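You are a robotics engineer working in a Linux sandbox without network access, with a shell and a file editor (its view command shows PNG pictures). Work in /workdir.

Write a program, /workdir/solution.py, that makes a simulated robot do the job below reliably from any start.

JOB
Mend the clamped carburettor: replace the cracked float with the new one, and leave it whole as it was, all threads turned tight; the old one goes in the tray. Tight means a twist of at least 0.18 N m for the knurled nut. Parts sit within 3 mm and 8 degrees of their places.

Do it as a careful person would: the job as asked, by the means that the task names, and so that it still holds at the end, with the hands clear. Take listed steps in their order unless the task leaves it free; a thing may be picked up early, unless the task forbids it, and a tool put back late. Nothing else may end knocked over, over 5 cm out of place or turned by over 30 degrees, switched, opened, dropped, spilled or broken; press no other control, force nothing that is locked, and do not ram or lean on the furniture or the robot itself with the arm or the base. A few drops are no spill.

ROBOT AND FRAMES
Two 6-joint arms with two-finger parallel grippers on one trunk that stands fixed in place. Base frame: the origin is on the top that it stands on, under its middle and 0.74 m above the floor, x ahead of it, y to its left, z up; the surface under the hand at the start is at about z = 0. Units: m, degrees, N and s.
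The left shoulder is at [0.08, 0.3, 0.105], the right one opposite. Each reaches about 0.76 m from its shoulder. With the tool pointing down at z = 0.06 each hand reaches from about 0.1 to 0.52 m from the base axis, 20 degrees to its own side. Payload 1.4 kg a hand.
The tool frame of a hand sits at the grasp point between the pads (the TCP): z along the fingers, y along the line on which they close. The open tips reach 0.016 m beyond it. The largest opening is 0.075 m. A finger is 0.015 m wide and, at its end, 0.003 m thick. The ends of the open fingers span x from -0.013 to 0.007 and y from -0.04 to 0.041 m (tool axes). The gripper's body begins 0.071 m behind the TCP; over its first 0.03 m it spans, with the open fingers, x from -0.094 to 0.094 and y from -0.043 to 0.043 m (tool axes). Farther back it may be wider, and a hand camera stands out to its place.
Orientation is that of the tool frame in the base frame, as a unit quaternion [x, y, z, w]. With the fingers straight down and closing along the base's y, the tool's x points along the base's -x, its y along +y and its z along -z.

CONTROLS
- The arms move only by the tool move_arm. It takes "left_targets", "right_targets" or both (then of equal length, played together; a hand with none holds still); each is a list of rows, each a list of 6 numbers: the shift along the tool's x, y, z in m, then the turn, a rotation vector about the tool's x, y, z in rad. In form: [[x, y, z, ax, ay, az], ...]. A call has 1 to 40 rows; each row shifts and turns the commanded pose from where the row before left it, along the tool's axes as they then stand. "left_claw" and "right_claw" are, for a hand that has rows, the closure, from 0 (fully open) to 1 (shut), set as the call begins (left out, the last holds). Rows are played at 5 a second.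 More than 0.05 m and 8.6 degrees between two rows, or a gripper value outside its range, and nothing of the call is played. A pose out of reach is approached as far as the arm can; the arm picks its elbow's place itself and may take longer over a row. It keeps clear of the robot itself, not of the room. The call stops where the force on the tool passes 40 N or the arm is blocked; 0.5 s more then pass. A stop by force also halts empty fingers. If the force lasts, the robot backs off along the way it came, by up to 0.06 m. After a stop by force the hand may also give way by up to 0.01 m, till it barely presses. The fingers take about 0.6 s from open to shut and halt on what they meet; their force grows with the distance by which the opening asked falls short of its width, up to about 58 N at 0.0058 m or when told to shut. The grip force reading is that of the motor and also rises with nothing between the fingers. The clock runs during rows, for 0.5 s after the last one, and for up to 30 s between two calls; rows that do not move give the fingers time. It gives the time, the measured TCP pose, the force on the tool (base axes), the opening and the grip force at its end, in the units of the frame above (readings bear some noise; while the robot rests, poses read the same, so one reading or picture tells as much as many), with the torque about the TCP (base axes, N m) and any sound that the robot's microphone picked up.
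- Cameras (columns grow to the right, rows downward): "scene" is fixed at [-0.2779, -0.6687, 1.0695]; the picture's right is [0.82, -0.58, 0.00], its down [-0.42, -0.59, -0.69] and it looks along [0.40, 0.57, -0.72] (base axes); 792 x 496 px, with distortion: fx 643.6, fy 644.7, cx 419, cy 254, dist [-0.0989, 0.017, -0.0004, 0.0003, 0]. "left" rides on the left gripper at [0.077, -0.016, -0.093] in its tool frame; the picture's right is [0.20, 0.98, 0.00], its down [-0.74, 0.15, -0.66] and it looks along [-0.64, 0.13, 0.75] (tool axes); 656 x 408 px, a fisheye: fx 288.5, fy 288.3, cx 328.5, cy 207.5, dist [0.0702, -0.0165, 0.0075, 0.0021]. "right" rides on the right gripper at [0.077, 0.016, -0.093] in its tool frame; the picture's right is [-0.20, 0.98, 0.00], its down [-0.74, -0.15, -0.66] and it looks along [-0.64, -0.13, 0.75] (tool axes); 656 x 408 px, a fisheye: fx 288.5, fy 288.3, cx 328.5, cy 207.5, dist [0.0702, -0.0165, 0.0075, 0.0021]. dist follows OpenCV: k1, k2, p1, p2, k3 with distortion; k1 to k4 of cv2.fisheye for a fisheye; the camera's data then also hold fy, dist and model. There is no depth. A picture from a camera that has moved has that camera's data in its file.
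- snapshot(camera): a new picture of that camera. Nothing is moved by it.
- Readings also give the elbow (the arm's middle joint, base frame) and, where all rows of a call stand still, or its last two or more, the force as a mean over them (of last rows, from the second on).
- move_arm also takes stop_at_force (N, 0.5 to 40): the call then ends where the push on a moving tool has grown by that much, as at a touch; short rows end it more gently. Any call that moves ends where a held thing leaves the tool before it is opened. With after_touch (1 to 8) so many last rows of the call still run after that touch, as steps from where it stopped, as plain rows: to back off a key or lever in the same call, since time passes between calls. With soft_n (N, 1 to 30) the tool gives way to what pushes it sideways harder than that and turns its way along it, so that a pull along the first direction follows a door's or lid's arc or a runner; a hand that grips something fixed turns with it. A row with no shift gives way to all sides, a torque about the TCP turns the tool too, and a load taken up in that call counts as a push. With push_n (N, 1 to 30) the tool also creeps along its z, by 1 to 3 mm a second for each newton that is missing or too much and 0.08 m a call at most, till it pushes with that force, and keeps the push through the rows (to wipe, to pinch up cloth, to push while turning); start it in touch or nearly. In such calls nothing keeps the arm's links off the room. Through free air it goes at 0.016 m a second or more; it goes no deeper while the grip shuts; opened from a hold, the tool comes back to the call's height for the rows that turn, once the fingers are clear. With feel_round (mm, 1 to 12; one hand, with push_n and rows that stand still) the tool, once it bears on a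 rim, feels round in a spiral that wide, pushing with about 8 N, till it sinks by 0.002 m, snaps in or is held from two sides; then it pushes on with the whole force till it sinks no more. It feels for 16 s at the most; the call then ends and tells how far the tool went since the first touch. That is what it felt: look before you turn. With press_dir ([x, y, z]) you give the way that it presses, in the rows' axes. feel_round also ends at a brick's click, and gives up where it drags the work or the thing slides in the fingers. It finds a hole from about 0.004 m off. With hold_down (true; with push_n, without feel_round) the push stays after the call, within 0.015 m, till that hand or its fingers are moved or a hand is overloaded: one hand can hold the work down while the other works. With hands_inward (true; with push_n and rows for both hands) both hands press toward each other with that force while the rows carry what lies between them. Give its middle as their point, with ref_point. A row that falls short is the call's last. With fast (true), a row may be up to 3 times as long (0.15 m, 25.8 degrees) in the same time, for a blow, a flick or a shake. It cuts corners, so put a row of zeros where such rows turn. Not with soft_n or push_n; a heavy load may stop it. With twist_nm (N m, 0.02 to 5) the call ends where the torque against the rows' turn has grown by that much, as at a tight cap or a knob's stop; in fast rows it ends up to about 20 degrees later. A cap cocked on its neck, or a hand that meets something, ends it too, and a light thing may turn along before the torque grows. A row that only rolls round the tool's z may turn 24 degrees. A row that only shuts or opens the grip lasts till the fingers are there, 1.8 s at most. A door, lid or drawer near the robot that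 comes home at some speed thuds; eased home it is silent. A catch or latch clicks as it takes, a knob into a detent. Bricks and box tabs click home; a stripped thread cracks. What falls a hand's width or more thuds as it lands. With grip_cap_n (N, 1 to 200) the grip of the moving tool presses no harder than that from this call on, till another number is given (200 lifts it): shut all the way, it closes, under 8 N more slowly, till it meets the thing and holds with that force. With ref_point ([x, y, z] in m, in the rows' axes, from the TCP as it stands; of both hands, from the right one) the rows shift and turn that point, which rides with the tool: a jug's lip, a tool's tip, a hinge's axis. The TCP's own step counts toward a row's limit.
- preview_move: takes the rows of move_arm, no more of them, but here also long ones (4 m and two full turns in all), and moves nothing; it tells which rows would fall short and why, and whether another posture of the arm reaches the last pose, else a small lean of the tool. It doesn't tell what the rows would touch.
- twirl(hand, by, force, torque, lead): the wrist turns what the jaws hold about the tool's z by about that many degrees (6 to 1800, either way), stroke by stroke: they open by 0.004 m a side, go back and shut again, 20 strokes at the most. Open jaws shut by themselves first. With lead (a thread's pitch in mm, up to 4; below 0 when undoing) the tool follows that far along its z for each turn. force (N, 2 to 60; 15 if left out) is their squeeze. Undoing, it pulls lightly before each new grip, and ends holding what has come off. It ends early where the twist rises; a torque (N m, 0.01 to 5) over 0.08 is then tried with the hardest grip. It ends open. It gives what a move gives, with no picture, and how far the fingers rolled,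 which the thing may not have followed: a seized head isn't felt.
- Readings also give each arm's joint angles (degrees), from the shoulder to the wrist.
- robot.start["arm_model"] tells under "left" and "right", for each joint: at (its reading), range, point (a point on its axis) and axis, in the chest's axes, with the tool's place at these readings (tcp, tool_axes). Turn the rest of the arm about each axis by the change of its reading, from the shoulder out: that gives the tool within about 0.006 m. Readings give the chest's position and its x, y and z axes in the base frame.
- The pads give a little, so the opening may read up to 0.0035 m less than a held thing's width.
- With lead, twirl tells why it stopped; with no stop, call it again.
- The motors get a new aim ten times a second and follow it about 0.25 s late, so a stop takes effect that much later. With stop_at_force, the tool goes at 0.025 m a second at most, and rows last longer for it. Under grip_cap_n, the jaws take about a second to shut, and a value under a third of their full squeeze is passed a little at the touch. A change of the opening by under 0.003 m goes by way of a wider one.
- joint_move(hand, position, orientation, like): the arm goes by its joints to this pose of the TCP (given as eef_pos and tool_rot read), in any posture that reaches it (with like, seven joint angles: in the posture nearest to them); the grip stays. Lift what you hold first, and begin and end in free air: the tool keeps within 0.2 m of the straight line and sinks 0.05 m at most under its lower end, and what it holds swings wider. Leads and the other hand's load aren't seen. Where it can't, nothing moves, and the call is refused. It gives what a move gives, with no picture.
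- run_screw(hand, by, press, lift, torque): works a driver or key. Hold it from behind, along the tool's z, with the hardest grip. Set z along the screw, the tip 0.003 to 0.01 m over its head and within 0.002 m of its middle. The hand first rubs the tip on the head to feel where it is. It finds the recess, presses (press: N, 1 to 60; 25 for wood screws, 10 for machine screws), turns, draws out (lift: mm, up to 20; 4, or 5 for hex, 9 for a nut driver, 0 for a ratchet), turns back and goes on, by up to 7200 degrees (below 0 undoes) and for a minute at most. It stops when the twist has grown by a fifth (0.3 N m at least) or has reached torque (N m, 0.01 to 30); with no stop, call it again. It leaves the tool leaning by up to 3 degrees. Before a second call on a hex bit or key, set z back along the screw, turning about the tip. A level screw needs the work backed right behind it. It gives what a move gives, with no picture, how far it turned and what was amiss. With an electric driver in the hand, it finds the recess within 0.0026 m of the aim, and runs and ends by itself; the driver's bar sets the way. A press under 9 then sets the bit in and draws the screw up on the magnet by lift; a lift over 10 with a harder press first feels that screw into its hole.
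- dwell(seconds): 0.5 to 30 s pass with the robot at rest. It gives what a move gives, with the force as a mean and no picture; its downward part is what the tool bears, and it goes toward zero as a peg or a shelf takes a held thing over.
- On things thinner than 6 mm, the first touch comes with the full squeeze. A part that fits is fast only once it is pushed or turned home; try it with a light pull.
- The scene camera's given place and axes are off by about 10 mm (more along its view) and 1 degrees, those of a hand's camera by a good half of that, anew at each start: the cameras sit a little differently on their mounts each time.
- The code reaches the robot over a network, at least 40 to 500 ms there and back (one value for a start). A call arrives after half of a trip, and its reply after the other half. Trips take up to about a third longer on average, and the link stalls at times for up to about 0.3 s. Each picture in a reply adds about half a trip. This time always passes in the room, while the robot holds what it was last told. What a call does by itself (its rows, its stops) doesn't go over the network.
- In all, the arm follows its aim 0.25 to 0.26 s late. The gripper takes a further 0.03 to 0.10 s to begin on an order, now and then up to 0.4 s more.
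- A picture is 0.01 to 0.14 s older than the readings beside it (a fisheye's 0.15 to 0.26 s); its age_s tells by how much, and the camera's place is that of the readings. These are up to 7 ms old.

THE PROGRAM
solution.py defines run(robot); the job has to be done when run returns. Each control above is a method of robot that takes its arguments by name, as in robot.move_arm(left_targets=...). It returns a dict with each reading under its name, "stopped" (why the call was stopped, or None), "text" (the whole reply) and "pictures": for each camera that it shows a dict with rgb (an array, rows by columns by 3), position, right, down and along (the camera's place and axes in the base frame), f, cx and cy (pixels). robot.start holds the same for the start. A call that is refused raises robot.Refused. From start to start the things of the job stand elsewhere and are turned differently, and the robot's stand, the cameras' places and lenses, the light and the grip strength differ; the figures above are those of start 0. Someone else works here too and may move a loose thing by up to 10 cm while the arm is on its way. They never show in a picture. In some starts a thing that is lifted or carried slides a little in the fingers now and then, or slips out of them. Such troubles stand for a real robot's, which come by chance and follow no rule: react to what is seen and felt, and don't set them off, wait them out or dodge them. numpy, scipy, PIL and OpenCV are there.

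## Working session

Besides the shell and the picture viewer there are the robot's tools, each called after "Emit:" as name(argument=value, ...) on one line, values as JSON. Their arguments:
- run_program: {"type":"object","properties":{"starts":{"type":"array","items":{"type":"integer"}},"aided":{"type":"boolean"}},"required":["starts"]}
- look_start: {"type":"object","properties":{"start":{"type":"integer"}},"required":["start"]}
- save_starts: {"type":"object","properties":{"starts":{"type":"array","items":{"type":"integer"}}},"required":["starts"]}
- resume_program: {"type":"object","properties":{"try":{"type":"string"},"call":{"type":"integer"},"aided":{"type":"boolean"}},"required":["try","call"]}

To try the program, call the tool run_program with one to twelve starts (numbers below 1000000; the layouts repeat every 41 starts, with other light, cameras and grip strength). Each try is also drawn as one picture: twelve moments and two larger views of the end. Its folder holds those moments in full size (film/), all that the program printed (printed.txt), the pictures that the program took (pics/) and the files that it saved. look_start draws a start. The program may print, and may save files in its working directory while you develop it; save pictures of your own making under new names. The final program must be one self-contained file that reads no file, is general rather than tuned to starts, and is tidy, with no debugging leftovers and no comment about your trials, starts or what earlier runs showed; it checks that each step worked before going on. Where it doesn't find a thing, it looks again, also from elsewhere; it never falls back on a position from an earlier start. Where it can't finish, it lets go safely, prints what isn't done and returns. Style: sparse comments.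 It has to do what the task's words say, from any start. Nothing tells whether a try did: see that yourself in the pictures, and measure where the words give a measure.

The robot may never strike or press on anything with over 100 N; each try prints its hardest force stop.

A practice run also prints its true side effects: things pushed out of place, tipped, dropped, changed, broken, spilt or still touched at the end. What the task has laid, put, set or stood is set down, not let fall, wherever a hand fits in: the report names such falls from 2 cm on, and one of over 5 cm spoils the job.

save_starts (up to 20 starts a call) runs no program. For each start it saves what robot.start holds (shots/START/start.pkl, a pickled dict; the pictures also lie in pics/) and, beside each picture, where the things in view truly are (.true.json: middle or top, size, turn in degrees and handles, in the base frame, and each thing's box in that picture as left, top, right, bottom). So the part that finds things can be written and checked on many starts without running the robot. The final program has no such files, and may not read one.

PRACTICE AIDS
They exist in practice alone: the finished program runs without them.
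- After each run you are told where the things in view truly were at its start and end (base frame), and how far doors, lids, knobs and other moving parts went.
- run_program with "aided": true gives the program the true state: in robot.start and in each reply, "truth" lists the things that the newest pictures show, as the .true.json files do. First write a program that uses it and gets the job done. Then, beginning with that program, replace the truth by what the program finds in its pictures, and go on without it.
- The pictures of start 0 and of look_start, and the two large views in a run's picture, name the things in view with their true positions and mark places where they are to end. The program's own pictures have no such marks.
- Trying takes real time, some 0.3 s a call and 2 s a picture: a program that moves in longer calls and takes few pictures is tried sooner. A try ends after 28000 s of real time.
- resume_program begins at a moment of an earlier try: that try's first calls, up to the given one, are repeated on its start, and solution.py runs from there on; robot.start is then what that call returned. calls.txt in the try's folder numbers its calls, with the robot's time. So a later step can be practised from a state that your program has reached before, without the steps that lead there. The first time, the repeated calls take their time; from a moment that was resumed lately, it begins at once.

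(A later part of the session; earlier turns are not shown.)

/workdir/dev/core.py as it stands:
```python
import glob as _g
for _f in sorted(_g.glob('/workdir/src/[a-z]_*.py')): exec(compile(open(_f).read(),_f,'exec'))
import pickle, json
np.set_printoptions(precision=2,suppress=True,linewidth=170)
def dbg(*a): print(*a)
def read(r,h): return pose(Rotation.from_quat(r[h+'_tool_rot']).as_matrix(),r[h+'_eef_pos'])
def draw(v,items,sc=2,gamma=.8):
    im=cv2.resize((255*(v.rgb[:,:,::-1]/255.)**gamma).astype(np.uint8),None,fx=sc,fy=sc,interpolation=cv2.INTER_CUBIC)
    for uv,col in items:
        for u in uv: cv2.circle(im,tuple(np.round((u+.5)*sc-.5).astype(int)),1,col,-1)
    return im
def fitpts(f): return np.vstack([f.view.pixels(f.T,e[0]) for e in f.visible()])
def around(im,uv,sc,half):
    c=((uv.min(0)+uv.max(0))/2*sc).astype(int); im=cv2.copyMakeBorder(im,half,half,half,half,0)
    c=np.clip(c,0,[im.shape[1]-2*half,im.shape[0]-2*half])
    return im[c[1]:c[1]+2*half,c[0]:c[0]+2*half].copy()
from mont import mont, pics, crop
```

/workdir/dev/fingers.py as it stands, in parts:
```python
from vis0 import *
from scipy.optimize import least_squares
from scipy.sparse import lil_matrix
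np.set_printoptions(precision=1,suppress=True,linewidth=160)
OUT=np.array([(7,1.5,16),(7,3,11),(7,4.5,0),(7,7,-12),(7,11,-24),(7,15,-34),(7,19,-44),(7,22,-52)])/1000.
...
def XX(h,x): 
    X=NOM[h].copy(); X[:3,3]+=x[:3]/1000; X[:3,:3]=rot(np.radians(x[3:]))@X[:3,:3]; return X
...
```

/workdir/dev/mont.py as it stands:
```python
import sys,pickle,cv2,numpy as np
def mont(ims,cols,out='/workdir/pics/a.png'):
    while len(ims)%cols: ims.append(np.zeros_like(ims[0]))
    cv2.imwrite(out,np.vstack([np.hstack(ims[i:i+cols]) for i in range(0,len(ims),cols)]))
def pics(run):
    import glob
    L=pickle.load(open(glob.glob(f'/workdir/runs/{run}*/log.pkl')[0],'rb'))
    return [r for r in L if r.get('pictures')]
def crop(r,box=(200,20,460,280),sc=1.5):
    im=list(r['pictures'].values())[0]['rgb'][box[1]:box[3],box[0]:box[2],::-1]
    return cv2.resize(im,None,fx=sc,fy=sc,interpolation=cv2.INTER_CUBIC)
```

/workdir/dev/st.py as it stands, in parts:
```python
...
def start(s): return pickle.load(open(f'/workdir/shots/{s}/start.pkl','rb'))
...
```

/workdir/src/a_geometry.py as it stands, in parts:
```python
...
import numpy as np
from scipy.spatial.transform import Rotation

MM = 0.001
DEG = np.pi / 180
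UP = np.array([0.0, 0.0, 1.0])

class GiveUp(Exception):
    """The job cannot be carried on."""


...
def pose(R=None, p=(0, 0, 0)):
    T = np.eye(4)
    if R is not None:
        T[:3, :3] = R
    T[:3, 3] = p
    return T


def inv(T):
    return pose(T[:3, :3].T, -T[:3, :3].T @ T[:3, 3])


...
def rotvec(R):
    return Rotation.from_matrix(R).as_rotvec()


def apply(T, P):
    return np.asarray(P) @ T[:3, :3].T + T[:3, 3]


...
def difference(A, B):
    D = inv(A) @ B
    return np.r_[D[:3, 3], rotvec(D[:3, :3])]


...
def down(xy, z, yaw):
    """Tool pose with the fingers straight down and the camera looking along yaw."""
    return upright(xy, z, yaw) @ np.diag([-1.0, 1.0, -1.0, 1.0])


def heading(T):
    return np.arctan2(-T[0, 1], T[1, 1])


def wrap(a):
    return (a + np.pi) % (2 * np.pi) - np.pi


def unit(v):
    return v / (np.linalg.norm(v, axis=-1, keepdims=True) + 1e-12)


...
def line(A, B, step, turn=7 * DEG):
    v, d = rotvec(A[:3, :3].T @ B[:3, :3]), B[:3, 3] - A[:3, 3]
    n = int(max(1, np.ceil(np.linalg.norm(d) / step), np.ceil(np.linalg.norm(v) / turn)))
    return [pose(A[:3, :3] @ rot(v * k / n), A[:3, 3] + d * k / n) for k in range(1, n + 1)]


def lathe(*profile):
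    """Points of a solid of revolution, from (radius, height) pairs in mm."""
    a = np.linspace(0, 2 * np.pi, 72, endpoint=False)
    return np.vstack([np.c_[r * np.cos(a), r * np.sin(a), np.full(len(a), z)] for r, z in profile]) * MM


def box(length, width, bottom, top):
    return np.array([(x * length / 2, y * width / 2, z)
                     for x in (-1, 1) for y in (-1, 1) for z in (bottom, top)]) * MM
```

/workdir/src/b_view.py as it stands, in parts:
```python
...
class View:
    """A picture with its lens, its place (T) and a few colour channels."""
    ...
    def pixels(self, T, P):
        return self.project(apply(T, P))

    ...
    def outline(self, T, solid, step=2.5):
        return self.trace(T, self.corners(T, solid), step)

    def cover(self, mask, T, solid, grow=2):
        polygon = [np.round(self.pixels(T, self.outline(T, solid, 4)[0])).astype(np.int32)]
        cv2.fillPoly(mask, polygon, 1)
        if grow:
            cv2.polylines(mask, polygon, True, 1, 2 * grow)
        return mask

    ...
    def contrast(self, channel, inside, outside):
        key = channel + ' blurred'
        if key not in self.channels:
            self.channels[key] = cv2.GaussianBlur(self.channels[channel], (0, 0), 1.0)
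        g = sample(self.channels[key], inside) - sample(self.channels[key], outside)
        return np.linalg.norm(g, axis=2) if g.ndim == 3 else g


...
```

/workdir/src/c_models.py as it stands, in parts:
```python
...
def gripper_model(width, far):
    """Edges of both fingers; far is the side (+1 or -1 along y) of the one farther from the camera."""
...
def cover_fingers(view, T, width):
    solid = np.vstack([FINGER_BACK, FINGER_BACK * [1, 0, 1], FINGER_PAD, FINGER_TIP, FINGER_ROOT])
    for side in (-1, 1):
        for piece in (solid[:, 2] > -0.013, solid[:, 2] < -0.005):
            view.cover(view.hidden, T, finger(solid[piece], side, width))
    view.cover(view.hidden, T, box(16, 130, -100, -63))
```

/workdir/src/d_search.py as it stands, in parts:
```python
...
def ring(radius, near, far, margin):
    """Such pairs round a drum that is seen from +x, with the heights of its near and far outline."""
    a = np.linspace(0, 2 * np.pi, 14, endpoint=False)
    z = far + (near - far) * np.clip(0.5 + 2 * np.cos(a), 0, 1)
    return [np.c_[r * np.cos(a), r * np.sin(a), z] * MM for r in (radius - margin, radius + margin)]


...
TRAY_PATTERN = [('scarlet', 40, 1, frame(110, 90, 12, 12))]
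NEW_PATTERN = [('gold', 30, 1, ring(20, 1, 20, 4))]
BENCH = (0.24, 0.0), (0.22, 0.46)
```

```bash
cd /workdir; cat > src/e_arm.py <<'E'


# ---------------------------------------------------------------- arms

JOINTS = [0, 1, 3, 4, 5, 6]
FRICTION = np.radians([0.75, 1.1, 1.0, 1.25, 1.2, 1.2])


class Chain:
    """Kinematics of one arm, from the robot's own model."""

    def __init__(self, start, side):
        model = start['arm_model'][side]
        chest = pose(np.array(start['chest axes']).T, start['chest position'])
        self.zero = np.radians(model['at'])[JOINTS]
        self.low, self.high = np.radians(np.add(model['range'], [2.5, -2.5]))[JOINTS].T
        self.points = apply(chest, model['point'])[JOINTS]
        self.axes = unit(np.array(model['axis'])[JOINTS] @ chest[:3, :3].T)
        self.tool = chest @ pose(Rotation.from_matrix(np.array(model['tool_axes']).T).as_matrix(), model['tcp'])
        self.base = self.points[0, :2]

    def links(self, q):
        T = [np.eye(4)]
        for axis, point, angle in zip(self.axes, self.points, q - self.zero):
            R = rot(axis * angle)
            T.append(T[-1] @ pose(R, point - R @ point))
        return np.array(T)

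    def forward(self, q):
        return self.links(q)[-1] @ self.tool

    def solve(self, T, q, offsets=0.0, limited=True):
        """Joint readings for a tool pose; at a joint's limit the tool leans rather than miss the point."""
        weight = np.array([1, 1, 1, 0.01, 0.01, 0.01])
        low, high = (self.low, self.high) if limited else (-np.inf, np.inf)
        for _ in range(25):
            L = self.links(q + offsets)
            F = L[-1] @ self.tool
            axes = np.einsum('kij,kj->ki', L[:6, :3, :3], self.axes)
            points = np.einsum('kij,kj->ki', L[:6, :3, :3], self.points) + L[:6, :3, 3]
            J = np.c_[np.cross(axes, F[:3, 3] - points), axes] * weight
            error = np.r_[T[:3, 3] - F[:3, 3], rotvec(T[:3, :3] @ F[:3, :3].T)] * weight
            step = np.linalg.solve(J @ J.T + 1e-9 * np.eye(6), J @ error)
            J[((q >= high) & (step > 0)) | ((q <= low) & (step < 0))] = 0
            step = np.linalg.solve(J @ J.T + 1e-9 * np.eye(6), J @ error)
            size = np.abs(step).max()
            q = np.clip(q + step * min(1, 0.4 / (size + 1e-12)), low, high)
            if size < 2e-4:
                break
        return q

    def bearing(self, xy):
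        return np.arctan2(xy[1] - self.base[1], xy[0] - self.base[0])

    def posture(self, T, offsets=0.0):
        """Like solve, but from scratch."""
        q, bearing = self.zero.copy(), self.bearing(T[:3, 3])
        swing = bearing - self.bearing(self.tool[:3, 3])
        q[0] += swing * self.axes[0, 2]
        q[5] += wrap(heading(T) - heading(self.tool) - swing) * self.axes[5, 2]
        return self.solve(T, np.clip(q, self.low, self.high), offsets)
E
cat > dev/x1.py <<'E'
import sys; sys.path.insert(0,'/workdir/dev')
from core import *
def run(robot):
    log=[]
    try: go(robot,log)
    finally: pickle.dump(log,open('log.pkl','wb'))
class A:
    def __init__(s,robot,h,log):
        s.robot,s.h,s.log=robot,h,log; s.c=Chain(robot.start,h); s.r=robot.start; s.cmd=read(s.r,h)
    @property
    def q(s): return s.c.solve(read(s.r,s.h),np.radians(s.r[s.h+'_joint angles'])[JOINTS],limited=False)
    def play(s,path,**kw):
        rows=[]
        for T in path:
            for U in line(s.cmd,T,.045,8.4*DEG): rows.append(difference(s.cmd,U).tolist()); s.cmd=U
        s.r=s.robot.move_arm(**{s.h+'_targets':rows},**kw)
        for k in s.r:
            if 'reach' in k: print(k,s.r[k])
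        if s.r['stopped']: print('stopped',s.r['stopped'])
    def glide(s,T,step,tag,hold=1):
        Q=[s.q]
        for P in line(s.c.forward(Q[0]),T,step): Q.append(s.c.solve(P,Q[-1]))
        Q=np.array(Q); C=Q[1:]+FRICTION*np.tanh(np.diff(Q,axis=0)/(.08*DEG))
        s.play([s.c.forward(c) for c in [*C]+[C[-1]]*hold+[Q[-1]]])
        s.log.append(dict(h=s.h,tag=tag,Q=Q,C=C,q=s.q,r=s.r,step=step,e=read(s.r,s.h)[:3,3]-T[:3,3]))
    def sync(s):
        T=s.c.forward(s.q)
        t0=s.r['time_s']
        s.r=s.robot.joint_move(hand=s.h,position=T[:3,3].tolist(),orientation=Rotation.from_matrix(T[:3,:3]).as_quat().tolist())
        print('sync',s.r['time_s']-t0,difference(T,read(s.r,s.h))*1000,[l for l in s.r['text'].split('\n') if not l.startswith(('left_','right_','chest'))]); s.cmd=T
def go(robot,log):
    import time
    rng=np.random.default_rng(1)
    for h,sg in (('left',1),('right',-1)):
        a=A(robot,h,log); t0=time.time()
        a.glide(down((.2,.3*sg),.15,0),.02,'home')
        print(robot.preview_move(**{h+'_targets':[[0,0,-.1,0,0,0],[.1,0,0,0,0,0]]})['text'])
        for k in range(10):
            if k==5: a.sync()
            r=rng.uniform(.18,.3); b=-sg*rng.uniform(0,.25); xy=a.c.base+r*np.array([np.cos(b),np.sin(b)]); yaw=b+rng.uniform(-1,1)
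            if h=='left': r=min(r,.2); xy=a.c.base+r*np.array([np.cos(b),np.sin(b)])
            a.glide(down(xy,.15,yaw),.02,'far')
            for z,st in ((.135,.003),(.15,.003),(.135,.003),(.11,.005),(.15,.005)): a.glide(down(xy,z,yaw),st,'z%d'%k)
            print(h,k,' '.join(str((e['e']*1000).round(1)) for e in log[-6:]))
        print('real',time.time()-t0,a.r['time_s'])
E
cp dev/x1.py solution.py
```

```text
(no output)
```

Emit:
run_program(starts=[0])

```text
start 0: the program ran to its end; ended at 303 s after 126 calls; force stops 0; side effects: none; picture: runs/011_start0/film.png
truly, at the start (base frame, m): clamped carburettor middle [0.172, 0.03, 0.053], turned -94.0 degrees; new float middle [0.234, 0.359, 0.011], turned -141.0 degrees; float cup middle [0.172, 0.03, 0.083], turned -94.0 degrees; knurled nut middle [0.172, 0.03, 0.107], turned -94.0 degrees; scrap top [0.216, -0.15, 0.004], turned -100.0 degrees; idle screw middle [0.483, -0.252, 0.079], turned to 180.0 degrees (shut 0.0, open 540.0); choke knob middle [0.448, -0.218, 0.054], slid to 0.0 (shut 0.0, open 0.013); carburettor leaflet middle [0.417, 0.315, 0.133], turned -83.0 degrees; throttle lever middle [0.47, -0.243, 0.047], turned to -0.0 degrees (shut 0.0, open 75.0); stripped carburettor middle [0.493, -0.208, 0.046], turned -70.0 degrees; oily cotton waste middle [0.367, -0.134, 0.016]; float pin middle [0.553, -0.324, 0.001], turned -37.0 degrees; jet needle middle [0.57, -0.289, 0.001], turned -44.0 degrees; big screwdriver middle [0.307, -0.361, 0.013], turned 33.0 degrees; fallen leaf middle [0.484, -0.452, 0.001], turned -120.0 degrees; float bowl middle [0.572, -0.396, 0.02], turned -48.0 degrees
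truly, at the end (base frame, m): clamped carburettor middle [0.172, 0.03, 0.053], turned -94.0 degrees; new float middle [0.234, 0.359, 0.011], turned -141.0 degrees; float cup middle [0.172, 0.03, 0.083], turned -94.0 degrees; knurled nut middle [0.172, 0.03, 0.107], turned -94.0 degrees; scrap top [0.216, -0.15, 0.004], turned -100.0 degrees; choke knob middle [0.448, -0.218, 0.054], slid to 0.0 (shut 0.0, open 0.013); carburettor leaflet middle [0.417, 0.315, 0.133], turned -83.0 degrees; idle screw middle [0.483, -0.252, 0.079], turned to 180.0 degrees (shut 0.0, open 540.0); throttle lever middle [0.47, -0.243, 0.047], turned to -0.0 degrees (shut 0.0, open 75.0); oily cotton waste middle [0.367, -0.134, 0.016]; pilot jet middle [0.495, -0.215, 0.083], turned -70.0 degrees; stripped carburettor middle [0.493, -0.208, 0.046], turned -70.0 degrees; tray middle [0.216, -0.15, 0.012], turned -100.0 degrees; big screwdriver middle [0.307, -0.361, 0.013], turned 33.0 degrees; bowl screw middle [0.51, -0.089, 0.003], turned 72.0 degrees; jet needle middle [0.57, -0.289, 0.001], turned -44.0 degrees
truly, parts that move: idle screw turns from 0 (shut) to 540 (open) degrees: 180 at the start, 180 to 180 on the way, 180 at the end; choke knob slides from 0 (shut) to 13 (open) mm: 0 at the start, 0 to 0 on the way, 0 at the end; throttle lever turns from 0 (shut) to 75 (open) degrees: -0 at the start, -0 to -0 on the way, -0 at the end
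.3 -0.2 -0.4] [-1.5 -0.3  0.4] [ 0.1 -0.6 -2.3]
left 1 [ 1.4  0.4 -1.6] [-0.9 -0.5  0.9] [ 0.8 -0.4 -0.7] [-0.9 -0.6 -0.9] [-1.9  0.1 -0.9] [ 0.  -0.4 -0.7]
left 2 [-0.2 -1.7 -0.5] [-1.1 -1.1  0.2] [-0.6 -1.  -0.6] [-1.2 -0.9 -0.1] [-1.1 -0.6  0.6] [ 0.5 -1.3 -0.2]
left 3 [ 0.2 -1.   0.9] [-0.7 -0.6 -0.7] [-0.8 -0.4 -1.4] [-1.  -0.8  0.5] [-1.2 -0.9  0.7] [ 0.4 -0.9 -1.3]
left 4 [-1.4 -1.7 -2.7] [-0.4 -1.8 -0.6] [ 0.6 -2.  -1.7] [-0.9 -1.3  0.3] [-2.6 -1.1 -0.6] [ 0.7 -0.9 -1. ]
sync 1.0 [-0.64 -0.05  0.1   1.33 -2.5   0.58] ['time_s: 76.5']
left 5 [-0.1 -0.4 -2.7] [-0.7  0.  -0.9] [ 0.6 -0.3 -2.6] [-1.4  0.  -1.2] [-1.3 -0.4 -0.8] [ 0.7 -0.2 -1.8]
left 6 [ 1.4  1.3 -1. ] [-1.3  0.9 -2.4] [ 1.   0.3 -1.1] [-1.4  0.3 -0.3] [-1.1  0.4  0.9] [ 0.9  0.4 -1.8]
left 7 [1.2 1.9 0.3] [-1.7  0.9 -1.2] [-0.5  1.4 -2.4] [-1.3  1.2 -0.8] [-2.2  1.  -1.5] [-0.3  1.  -3.2]
left 8 [-2.1  0.3 -2.8] [-1.8  0.3 -1.9] [-0.8  0.2 -3.4] [-2.2  0.1 -2.3] [-2.2  0.4 -0.6] [-0.4  0.3 -3.4]
left 9 [-0.2  3.  -0.9] [-1.4  1.5 -0.3] [-0.8  1.4 -3. ] [-0.8  1.6 -0.4] [-1.7  1.5  0. ] [-0.2  1.1 -2.5]
real 133.22534918785095 151.5
right hand would fall short: row 1, 2 (row 1: joint 4 at its end (1 is at the shoulder); short by 0.086 m and 0.0 degrees; no clear posture reaches the last pose from here)
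right 0 [-2.6  0.3 -0.7] [-0.5  0.6  0.6] [-0.3  0.1 -0.5] [-1.3  0.6 -1.2] [-0.4  1.   1.9] [-0.2  0.6 -1.1]
right 1 [-0.1  1.9 -0.4] [-1.1  0.5 -1.1] [-0.7  0.6 -1.7] [-1.   1.4 -1.4] [-0.8  1.1  0.6] [ 0.5  1.  -0.4]
right 2 [ 0.2 -0.7  1. ] [-0.2  1.5 -0.1] [-1.   1.2 -0.8] [-1.9  0.3 -2.2] [-0.8  1.1  0.1] [-0.1  0.6 -1.9]
right 3 [ 0.   1.7 -0.1] [-0.5 -0.  -0.1] [-0.5  0.4 -0.4] [-0.8  0.4  0.2] [0.5 0.1 1.8] [-0.3 -0.1 -1.9]
right 4 [ 0.7 -0.8 -2.5] [-0.8 -1.  -1.4] [ 0.3 -0.4 -0.7] [-0.6 -1.3 -1.1] [-1.8 -0.6 -1.8] [ 0.3 -0.9 -1.3]
sync 1.1000000000000227 [-0.36 -0.05 -0.   -1.14 -2.59 -0.01] ['time_s: 230.8']
right 5 [ 0.8  0.8 -1. ] [-0.4  0.4 -1.8] [-0.1  0.9 -1.1] [-2.   1.  -2.3] [-1.8  0.1 -1.7] [ 0.   1.1 -1.2]
right 6 [-0.5 -0.7  0. ] [-1.6 -0.  -0.8] [-0.7  0.4 -1.8] [-0.6  0.3  0. ] [-1.3  0.2  0.4] [-0.7 -0.3 -1.6]
right 7 [-1.   0.6 -1. ] [-2.4  0.6 -0.4] [-1.7 -0.3 -0.3] [-2.1  0.4 -0.7] [-2.8  0.4 -0.3] [-1.6 -0.  -0.6]
right 8 [-1.9  1.3  1.6] [-1.6  1.4  0.5] [-1.6  0.6 -0.9] [-2.   1.2  1.2] [-1.7  1.4  1.4] [-1.4  0.9 -1.7]
right 9 [-0.7  0.6 -0.6] [-2.9 -0.2 -2.5] [-1.6  1.   0.3] [-1.7 -0.1 -0.6] [-2.4  0.7 -0.5] [-0.2  0.9 -0.8]
real 127.59218692779541 302.9
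```

```bash
cd /workdir; cat runs/011*/printed.txt | cut -c1-330
```

```text
left hand would fall short: row 1, 2 (row 1: joint 4 at its end (1 is at the shoulder); short by 0.085 m and 0.0 degrees; no clear posture reaches the last pose from here)
left 0 [-2.8 -0.2 -2.7] [-0.8 -0.6  0. ] [ 0.5 -0.4 -1.4] [-0.3 -0.2 -0.4] [-1.5 -0.3  0.4] [ 0.1 -0.6 -2.3]
left 1 [ 1.4  0.4 -1.6] [-0.9 -0.5  0.9] [ 0.8 -0.4 -0.7] [-0.9 -0.6 -0.9] [-1.9  0.1 -0.9] [ 0.  -0.4 -0.7]
left 2 [-0.2 -1.7 -0.5] [-1.1 -1.1  0.2] [-0.6 -1.  -0.6] [-1.2 -0.9 -0.1] [-1.1 -0.6  0.6] [ 0.5 -1.3 -0.2]
left 3 [ 0.2 -1.   0.9] [-0.7 -0.6 -0.7] [-0.8 -0.4 -1.4] [-1.  -0.8  0.5] [-1.2 -0.9  0.7] [ 0.4 -0.9 -1.3]
left 4 [-1.4 -1.7 -2.7] [-0.4 -1.8 -0.6] [ 0.6 -2.  -1.7] [-0.9 -1.3  0.3] [-2.6 -1.1 -0.6] [ 0.7 -0.9 -1. ]
sync 1.0 [-0.64 -0.05  0.1   1.33 -2.5   0.58] ['time_s: 76.5']
left 5 [-0.1 -0.4 -2.7] [-0.7  0.  -0.9] [ 0.6 -0.3 -2.6] [-1.4  0.  -1.2] [-1.3 -0.4 -0.8] [ 0.7 -0.2 -1.8]
left 6 [ 1.4  1.3 -1. ] [-1.3  0.9 -2.4] [ 1.   0.3 -1.1] [-1.4  0.3 -0.3] [-1.1  0.4  0.9] [ 0.9  0.4 -1.8]
left 7 [1.2 1.9 0.3] [-1.7  0.9 -1.2] [-0.5  1.4 -2.4] [-1.3  1.2 -0.8] [-2.2  1.  -1.5] [-0.3  1.  -3.2]
left 8 [-2.1  0.3 -2.8] [-1.8  0.3 -1.9] [-0.8  0.2 -3.4] [-2.2  0.1 -2.3] [-2.2  0.4 -0.6] [-0.4  0.3 -3.4]
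left 9 [-0.2  3.  -0.9] [-1.4  1.5 -0.3] [-0.8  1.4 -3. ] [-0.8  1.6 -0.4] [-1.7  1.5  0. ] [-0.2  1.1 -2.5]
real 133.22534918785095 151.5
right hand would fall short: row 1, 2 (row 1: joint 4 at its end (1 is at the shoulder); short by 0.086 m and 0.0 degrees; no clear posture reaches the last pose from here)
right 0 [-2.6  0.3 -0.7] [-0.5  0.6  0.6] [-0.3  0.1 -0.5] [-1.3  0.6 -1.2] [-0.4  1.   1.9] [-0.2  0.6 -1.1]
right 1 [-0.1  1.9 -0.4] [-1.1  0.5 -1.1] [-0.7  0.6 -1.7] [-1.   1.4 -1.4] [-0.8  1.1  0.6] [ 0.5  1.  -0.4]
right 2 [ 0.2 -0.7  1. ] [-0.2  1.5 -0.1] [-1.   1.2 -0.8] [-1.9  0.3 -2.2] [-0.8  1.1  0.1] [-0.1  0.6 -1.9]
right 3 [ 0.   1.7 -0.1] [-0.5 -0.  -0.1] [-0.5  0.4 -0.4] [-0.8  0.4  0.2] [0.5 0.1 1.8] [-0.3 -0.1 -1.9]
right 4 [ 0.7 -0.8 -2.5] [-0.8 -1.  -1.4] [ 0.3 -0.4 -0.7] [-0.6 -1.3 -1.1] [-1.8 -0.6 -1.8] [ 0.3 -0.9 -1.3]
sync 1.1000000000000227 [-0.36 -0.05 -0.   -1.14 -2.59 -0.01] ['time_s: 230.8']
right 5 [ 0.8  0.8 -1. ] [-0.4  0.4 -1.8] [-0.1  0.9 -1.1] [-2.   1.  -2.3] [-1.8  0.1 -1.7] [ 0.   1.1 -1.2]
right 6 [-0.5 -0.7  0. ] [-1.6 -0.  -0.8] [-0.7  0.4 -1.8] [-0.6  0.3  0. ] [-1.3  0.2  0.4] [-0.7 -0.3 -1.6]
right 7 [-1.   0.6 -1. ] [-2.4  0.6 -0.4] [-1.7 -0.3 -0.3] [-2.1  0.4 -0.7] [-2.8  0.4 -0.3] [-1.6 -0.  -0.6]
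right 8 [-1.9  1.3  1.6] [-1.6  1.4  0.5] [-1.6  0.6 -0.9] [-2.   1.2  1.2] [-1.7  1.4  1.4] [-1.4  0.9 -1.7]
right 9 [-0.7  0.6 -0.6] [-2.9 -0.2 -2.5] [-1.6  1.   0.3] [-1.7 -0.1 -0.6] [-2.4  0.7 -0.5] [-0.2  0.9 -0.8]
real 127.59218692779541 302.9
```

```bash
cd /workdir/dev; cat > a1.py <<'E'
from core import *
L=pickle.load(open('../runs/011_start0/log.pkl','rb'))
for h in ('left','right'):
    E=[e for e in L if e['h']==h]
    for j in range(6):
        rows=[]
        for i,e in enumerate(E):
            d=e['Q'][-1,j]-e['Q'][-2,j]; tot=e['Q'][-1,j]-e['Q'][0,j]
            if abs(d)>.15*DEG: rows.append((np.sign(d),(e['C'][-1,j]-e['q'][j])*np.sign(d)/DEG,abs(d)/DEG,i>30,e['tag']=='far'))
        R=np.array(rows,float)
        print(h,j,end=' ')
        for sg in (1,-1):
            for post in (0,1):
                m=(R[:,0]==sg)&(R[:,3]==post)
                if m.sum(): print('| %+d %s n%2d %.2f±%.2f'%(sg,'post' if post else 'pre ',m.sum(),R[m,1].mean(),R[m,1].std()),end=' ')
        print('corr speed %.2f'%np.corrcoef(R[:,1],np.log(R[:,2]))[0,1])
E=[e for e in L if e['h']=='left'][31:49]
for e in E: print(e['tag'],(e['Q'][-1]-e['Q'][0])/DEG,(e['q']-e['Q'][-1])/DEG,e['r']['left_ft_force'],e['r']['left_wrist_torque'])
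E
python a1.py
```

```text
left 0 | +1 pre  n 3 0.52±0.09 | +1 post n 1 0.95±0.00 | -1 pre  n 3 0.83±0.24 | -1 post n 3 0.50±0.29 corr speed -0.21
left 1 | +1 pre  n 3 0.75±0.13 | +1 post n 1 0.75±0.00 | -1 pre  n 2 1.00±0.01 | -1 post n 3 1.17±0.15 corr speed 0.41
left 2 | +1 pre  n17 1.12±0.15 | +1 post n18 0.86±0.21 | -1 pre  n13 1.21±0.16 | -1 post n12 1.54±0.25 corr speed 0.05
left 3 | +1 pre  n12 1.48±0.12 | +1 post n12 1.68±0.15 | -1 pre  n15 1.59±0.13 | -1 post n15 1.47±0.15 corr speed 0.29
left 4 | +1 pre  n 1 1.17±0.00 corr speed nan
left 5 | +1 pre  n 2 1.47±0.17 | +1 post n 6 1.77±0.41 | -1 pre  n 4 1.45±0.39 | -1 post n 1 1.50±0.00 corr speed 0.63
right 0 | +1 pre  n 3 0.70±0.09 | +1 post n 4 0.67±0.20 | -1 pre  n 2 0.42±0.02 | -1 post n 1 0.77±0.00 corr speed 0.11
right 1 | +1 pre  n 3 0.91±0.12 | +1 post n 2 1.32±0.07 | -1 pre  n 3 1.08±0.17 | -1 post n 3 1.20±0.20 corr speed -0.11
right 2 | +1 pre  n18 1.10±0.24 | +1 post n18 0.92±0.23 | -1 pre  n13 1.14±0.17 | -1 post n12 1.32±0.21 corr speed 0.30
right 3 | +1 pre  n13 1.32±0.16 | +1 post n14 1.29±0.25 | -1 pre  n15 1.56±0.13 | -1 post n15 1.55±0.15 corr speed 0.40
right 4 | +1 post n 1 1.40±0.00 corr speed nan
right 5 | +1 pre  n 2 1.68±0.39 | +1 post n 3 1.80±0.05 | -1 pre  n 3 1.45±0.27 | -1 post n 2 1.49±0.03 corr speed 0.64
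far [-11.48   0.36  -0.52   0.38   0.24   9.47] [ 0.07  0.35  0.39 -0.27 -0.09 -0.12] [-0.1, 0.4, -1.1] [0.02, -0.03, -0.03]
z5 [-0.07 -0.54  3.2  -3.12  0.09  0.12] [ 0.04  0.36 -0.02  0.23  0.03 -0.03] [1.1, 1.0, -0.9] [-0.01, 0.02, -0.01]
z5 [-0.04 -0.17 -3.57  3.17 -0.03  0.03] [ 0.08  0.29  0.37 -0.44  0.01  0.01] [-1.2, -1.0, -1.3] [0.01, -0.03, 0.0]
z5 [-0.08 -0.49  3.22 -2.96 -0.01 -0.01] [ 0.08  0.31  0.12  0.26  0.03 -0.11] [1.3, 0.4, -0.5] [0.04, 0.0, 0.0]
z5 [-0.08 -0.21  5.47 -5.95 -0.03  0.11] [ 0.16  0.16  0.12  0.18  0.02 -0.03] [0.6, -1.0, 0.3] [-0.03, 0.02, -0.05]
z5 [-0.16 -0.07 -9.3   8.91 -0.02  0.03] [ 0.05  0.22  0.23 -0.34  0.01 -0.02] [-0.4, 0.0, -1.3] [0.01, -0.03, 0.02]
far [-5.27 -1.05  0.49  0.44 -0.01 32.76] [-0.18  0.13  0.07 -0.43  0.04 -0.74] [0.7, 0.0, -0.1] [0.0, -0.01, -0.01]
z6 [ 0.18 -0.33  3.52 -2.96 -0.04  0.74] [-0.2   0.25  0.42 -0.09  0.   -0.31] [0.0, 0.1, 0.6] [-0.03, 0.02, -0.02]
z6 [ 0.2  -0.05 -4.01  3.48 -0.    0.31] [ 0.    0.12  0.12 -0.36  0.02 -0.33] [-1.6, -0.4, 0.1] [-0.04, 0.0, -0.01]
z6 [-0.   -0.33  3.47 -3.03 -0.02  0.33] [-0.01  0.25 -0.06  0.41  0.11  0.02] [-0.3, 0.9, 0.2] [0.04, 0.02, -0.03]
z6 [ 0.01 -0.16  5.66 -6.11 -0.11 -0.02] [-0.17  0.06 -0.2   0.48 -0.07 -0.04] [-0.2, 0.3, 0.5] [0.0, 0.0, 0.02]
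z6 [ 0.17  0.05 -8.99  8.61  0.07  0.04] [-0.1   0.17  0.26 -0.43  0.   -0.07] [-1.0, -0.5, -0.5] [-0.04, -0.01, 0.01]
far [-0.76 -2.65  1.85  0.8  -0.   22.42] [-0.43  0.21 -0.26 -0.11 -0.07 -1.03] [-1.2, -0.6, -1.1] [0.0, -0.01, -0.03]
z7 [ 0.43 -0.44  3.86 -3.27  0.07  1.03] [-0.15  0.23  0.15  0.28  0.11 -0.24] [1.1, 0.3, 0.6] [-0.01, 0.02, 0.03]
z7 [ 0.15 -0.01 -3.75  3.1  -0.11  0.24] [-0.34  0.08  0.51 -0.33  0.02 -0.32] [0.1, 0.0, -1.5] [0.02, -0.05, 0.02]
z7 [ 0.34 -0.3   3.09 -3.04 -0.02  0.32] [-0.32  0.27  0.03  0.31  0.   -0.3 ] [0.5, -0.4, 0.6] [0.04, 0.04, 0.01]
z7 [ 0.32 -0.22  5.6  -6.   -0.    0.3 ] [-0.28  0.11  0.33  0.18  0.   -0.26] [0.7, -0.4, -1.5] [-0.02, 0.02, -0.02]
z7 [ 0.28  0.05 -9.56  8.89 -0.    0.26] [-0.21  0.01  0.74 -0.59  0.06 -0.19] [-0.8, -0.3, -2.0] [-0.02, -0.04, 0.01]
numpy/lib/_function_base_impl.py:3057: RuntimeWarning: Degrees of freedom <= 0 for slice
  c = cov(x, y, rowvar, dtype=dtype)
numpy/lib/_function_base_impl.py:2914: RuntimeWarning: divide by zero encountered in divide
  c *= np.true_divide(1, fact)
numpy/lib/_function_base_impl.py:2914: RuntimeWarning: invalid value encountered in multiply
  c *= np.true_divide(1, fact)
```

```bash
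cd /workdir; python - <<'E'
s=open('src/a_geometry.py').read()
s=s.replace('''class GiveUp(Exception):
    """The job cannot be carried on."""
''','''class Setback(Exception):
    """A step went wrong, and may be tried again."""


class GiveUp(Exception):
    """The job cannot be carried on."""
''')
s=s.replace("from scipy.spatial.transform import Rotation\n","from scipy.optimize import least_squares\nfrom scipy.spatial.transform import Rotation\n")
s=s.replace('''def wrap(a):''','''def angle(a, b):
    return float(np.arccos(np.clip(np.dot(a, b), -1, 1)))


def wrap(a):''')
open('src/a_geometry.py','w').write(s)

s=open('src/d_search.py').read()
s=s.replace("NEW_PATTERN = [('gold', 30, 1, ring(20, 1, 20, 4))]\n","")
s+='''TRAY = np.vstack([box(110, 80, 0, 24), box(100, 90, 0, 24), box(107, 87, 0, 24)])
TRAY_FLOOR = 0.004
STUD_TOP = 0.106
BODY = np.vstack([lathe((29, 58), (29, 68)), box(44, 80, 20, 52)])


def tray_model(view, T):
    return [(*view.outline(T, TRAY), 'red', None)]


class Part:
    """A round loose part; its frame stands at the middle of its underside."""

    def __init__(self, name, profile, bore, seat, hold, pattern):
        self.name, self.pattern = name, pattern
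        self.solid = lathe(*profile)
        self.height = profile[-1][1] * MM
        self.radius = profile[-3][0] * MM
        self.hole = lathe((bore, profile[-1][1])) if bore else None
        self.seat, self.hold = seat * MM, hold * MM
        self.place = None

    def model(self, view, T):
        edges = [(*view.outline(T, self.solid, 2), 'colour', None)]
        if self.hole is not None:
            edges.append((*view.outline(T, self.hole, 1.5), 'colour', None))
        return edges


def make_parts():
    drum = (18.5, 0), (20.5, 2), (20.5, 20), (19.9, 21.4), (18.5, 22)
    dark_hole = ring(8, 22, 22, 5)[::-1]
    nut = Part('nut', ((10.2, 0), (12.7, 2.5), (12.7, 14.5), (12.6, 14.8), (12.4, 14.9)), 0, 100, 21,
               [('gold', 30, 1, ring(12.5, 1, 14, 3))])
    cup = Part('cup', ((26.4, 0), (26.4, 1), (25.3, 29), (23.8, 32.5), (20.3, 34)), 5.2, 66, 24,
               [('pale', 30, 0.6, ring(24, 30, 33, 5)), ('pale', 40, 0.4, ring(6, 34, 34, 4)[::-1])])
    old = Part('cracked float', drum, 7.5, 66, 21,
               [('light', 25, 0.6, dark_hole), ('dark', 12, 0.4, ring(20, 1, 20, 4))])
    new = Part('new float', drum, 7.5, 66, 21, [('gold', 30, 1, ring(20, 1, 20, 4))])
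    return nut, cup, old, new


def carburettor_model(mounted):
    """Edges of the carburettor with these parts on it (float, cup, nut), from the top down."""
    stud = (4.7, 104.7), (3.4, 106)
    raised = [part.solid + UP * part.seat for part in mounted]
    gasket = lathe((26.3, 66)), 'red'
    layers = [lambda: [(lathe((5.6, 66), (5.6, 94), *stud), 'yellow'), gasket],
              lambda: [(lathe((5.6, 88), (5.6, 94), *stud), 'colour'), (raised[0], None), gasket],
              lambda: [(lathe((4.7, 100), *stud), 'yellow'), (raised[1], 'colour')],
              lambda: [(raised[2], 'yellow'), (raised[1], 'colour')]][len(mounted)]()
    layers += [(BODY, None), (box(120, 100, 0, 8), 'yellow')]

    def model(view, T):
        mask, edges = view.hidden.copy(), []
        for solid, channel in layers:
            if channel:
                edges.append((*view.outline(T, solid, 2), channel, mask.copy()))
            view.cover(mask, T, solid)
        return edges
    return model
'''
open('src/d_search.py','w').write(s)

s=open('src/e_arm.py').read()
s=s.replace("[0.75, 1.1, 1.0, 1.25, 1.2, 1.2]","[0.65, 1.05, 1.15, 1.5, 1.3, 1.5]")
s+='''

class Arm:
    """One arm with its camera. Poses are true ones: the joint readings plus their offsets."""

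    def __init__(self, robot, side):
        self.robot, self.side = robot, side
        self.chain = Chain(robot.start, side)
        self.offsets = np.zeros(6)
        self.friction = np.array([FRICTION, FRICTION])
        self.load = self.grip = None
        self.astray = False
        self.note(robot.start)
        self.command = self.reported
        self.camera = self.find_camera(View(robot.start['pictures'][side]))

    def note(self, reply):
        side = self.side
        self.reported = pose(Rotation.from_quat(reply[side + '_tool_rot']).as_matrix(), reply[side + '_eef_pos'])
        self.q = self.chain.solve(self.reported, np.radians(reply[side + '_joint angles'])[JOINTS], limited=False)
        self.width = reply[side + '_width']
        self.force, self.torque = np.array(reply[side + '_ft_force']), np.array(reply[side + '_wrist_torque'])

    @property
    def tool(self):
        return self.chain.forward(self.q + self.offsets)

    @property
    def carried(self):
        return self.tool @ self.grip

    def find_camera(self, view):
        """The camera's place on the hand, from where it sees the open fingers."""
        nominal = inv(view.T) @ self.reported
        model = gripper_model(OPEN, 1 if self.side == 'left' else -1)
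        P, normal = (np.vstack(a) for a in list(zip(*model(view, nominal)))[:2])
        shifts = (np.indices((15, 15, 15)).reshape(3, -1, 1).T.swapaxes(0, 1) - 7) * 2 * MM
        uv = view.pixels(nominal, P + shifts)
        score = np.clip(view.contrast('dark', uv - 3 * normal, uv + 3 * normal), -10, 15).mean(1)
        guess = nominal @ pose(None, shifts[score.argmax(), 0])
        fit = Fit(view, model, guess, [6 * MM] * 3 + [0.7 * DEG] * 3, reaches=(8, 8, 6, 4, 3, 2, 2))
        dbg('camera', self.side, fit.support, difference(nominal, fit.T) * 1000)
        return inv(fit.T)

    def offsets_for(self, tool):
        return self.chain.solve(tool, self.q + self.offsets, limited=False) - self.q

    def look(self):
        view = View(self.robot.snapshot(camera=self.side)['pictures'][self.side])
        view.T = self.tool @ self.camera
        cover_fingers(view, inv(self.camera), self.width)
        dbg_view(self, view)
        return view

    def lean(self, T):
        """How far the tool would fall short of a pose, as an angle."""
        F = self.chain.forward(self.chain.posture(T, self.offsets) + self.offsets)
        return angle(F[:3, 2], T[:3, 2]) + np.linalg.norm(F[:3, 3] - T[:3, 3]) / 0.1

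    def play(self, path, opening=None, **options):
        """Command reported poses as they are. False if the robot ended the move early."""
        rows, whole = [], True
        for T in path:
            for step in line(self.command, T, 0.045, 8.4 * DEG):
                rows.append(difference(self.command, step).tolist())
                self.command = step
        if opening is not None:
            options[self.side + '_claw'] = float(np.clip(1 - opening / OPEN, 0, 1))
        while rows and whole:
            reply = self.robot.move_arm(**{self.side + '_targets': rows[:40]}, **options)
            self.note(reply)
            rows = rows[40:]
            whole = not reply['stopped'] and not any('reach' in key for key in reply)
        if not whole:
            self.command, self.astray = self.reported, True
        if self.load and self.width < 2 * self.load.radius - 6 * MM:
            part, self.load = self.load, None
            part.place = self.tool[:2, 3]
            raise Setback(f'the {part.name} slipped from the fingers')
        return whole

    def follow(self, poses, free=True, **options):
        """Pass through true poses, with each joint's command led by its friction."""
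        Q = [self.q]
        for T in poses:
            Q.append(self.chain.solve(T, Q[-1], self.offsets))
        steps = np.diff(Q, axis=0)
        led = Q[1:] + np.where(steps > 0, *self.friction) * np.tanh(steps / (0.08 * DEG))
        whole = self.play([self.chain.forward(q) for q in (*led, led[-1], Q[-1])], **options)
        if free and not whole:
            raise Setback('the arm was held up')
        if free:
            for j in np.flatnonzero((np.abs(steps[-1]) > 0.1 * DEG) & (np.abs(steps[-3:].sum(0)) > 0.6 * DEG)):
                way = int(steps[-1, j] < 0)
                lag = np.clip((led[-1, j] - self.q[j]) * np.sign(steps[-1, j]), 0.3 * DEG, 2.2 * DEG)
                self.friction[way, j] += 0.25 * (lag - self.friction[way, j])
        return whole

    def glide(self, T, step=6 * MM, **options):
        return self.follow(line(self.tool, T, step), **options)

    def relax(self, **options):
        """Stop pressing on whatever the tool touches."""
        self.play([self.reported], **options)

    def resume(self):
        """After an early stop, tie the commanded pose to a known one again; only in free air."""
        if self.astray:
            T = self.reported
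            self.note(self.robot.joint_move(hand=self.side, position=T[:3, 3].tolist(),
                                            orientation=Rotation.from_matrix(T[:3, :3]).as_quat().tolist()))
            self.command, self.astray = T, False

    def shut(self, part, squeeze):
        """Close the fingers, and tell whether they met something of the part's width."""
        self.play([self.command] * 3, opening=0, grip_cap_n=squeeze)
        dbg('shut', part.name, self.width)
        return -4 * MM < self.width - 2 * part.radius < 2.5 * MM

    def release(self, part):
        self.load = None
        self.play([self.command], opening=2 * part.radius + 16 * MM)
'''
open('src/e_arm.py','w').write(s)
E
cat > dev/t3.py <<'E'
from st import *
import types, fingers
from fingers import XX
xs=pickle.load(open('fing2.pkl','rb'))[1]
out=[]
import core; core.dbg=lambda *a: out.append(a)
E=[]
for s in range(60):
    st=start(s)
    for k,h in enumerate(('left','right')):
        a=Arm(types.SimpleNamespace(start=st),h)
        d=difference(inv(XX(h,xs[2*s+k])),inv(a.camera)); E.append(np.r_[d[:3]*1000,d[3:]/DEG,out[-1][2]])
        if np.abs(E[-1][:3]).max()>1 or E[-1][6]<.6: print(s,h,E[-1])
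E=np.array(E); print(E.mean(0),E.std(0),E[:,6].min())
E
cd dev; time python t3.py
```

```text
[ 0.   0.  -0.   0.  -0.   0.   0.9] [0.  0.1 0.1 0.1 0.1 0.2 0. ] 0.7877551020408163
real	0m9.962s
user	0m9.442s
sys	0m0.995s
```

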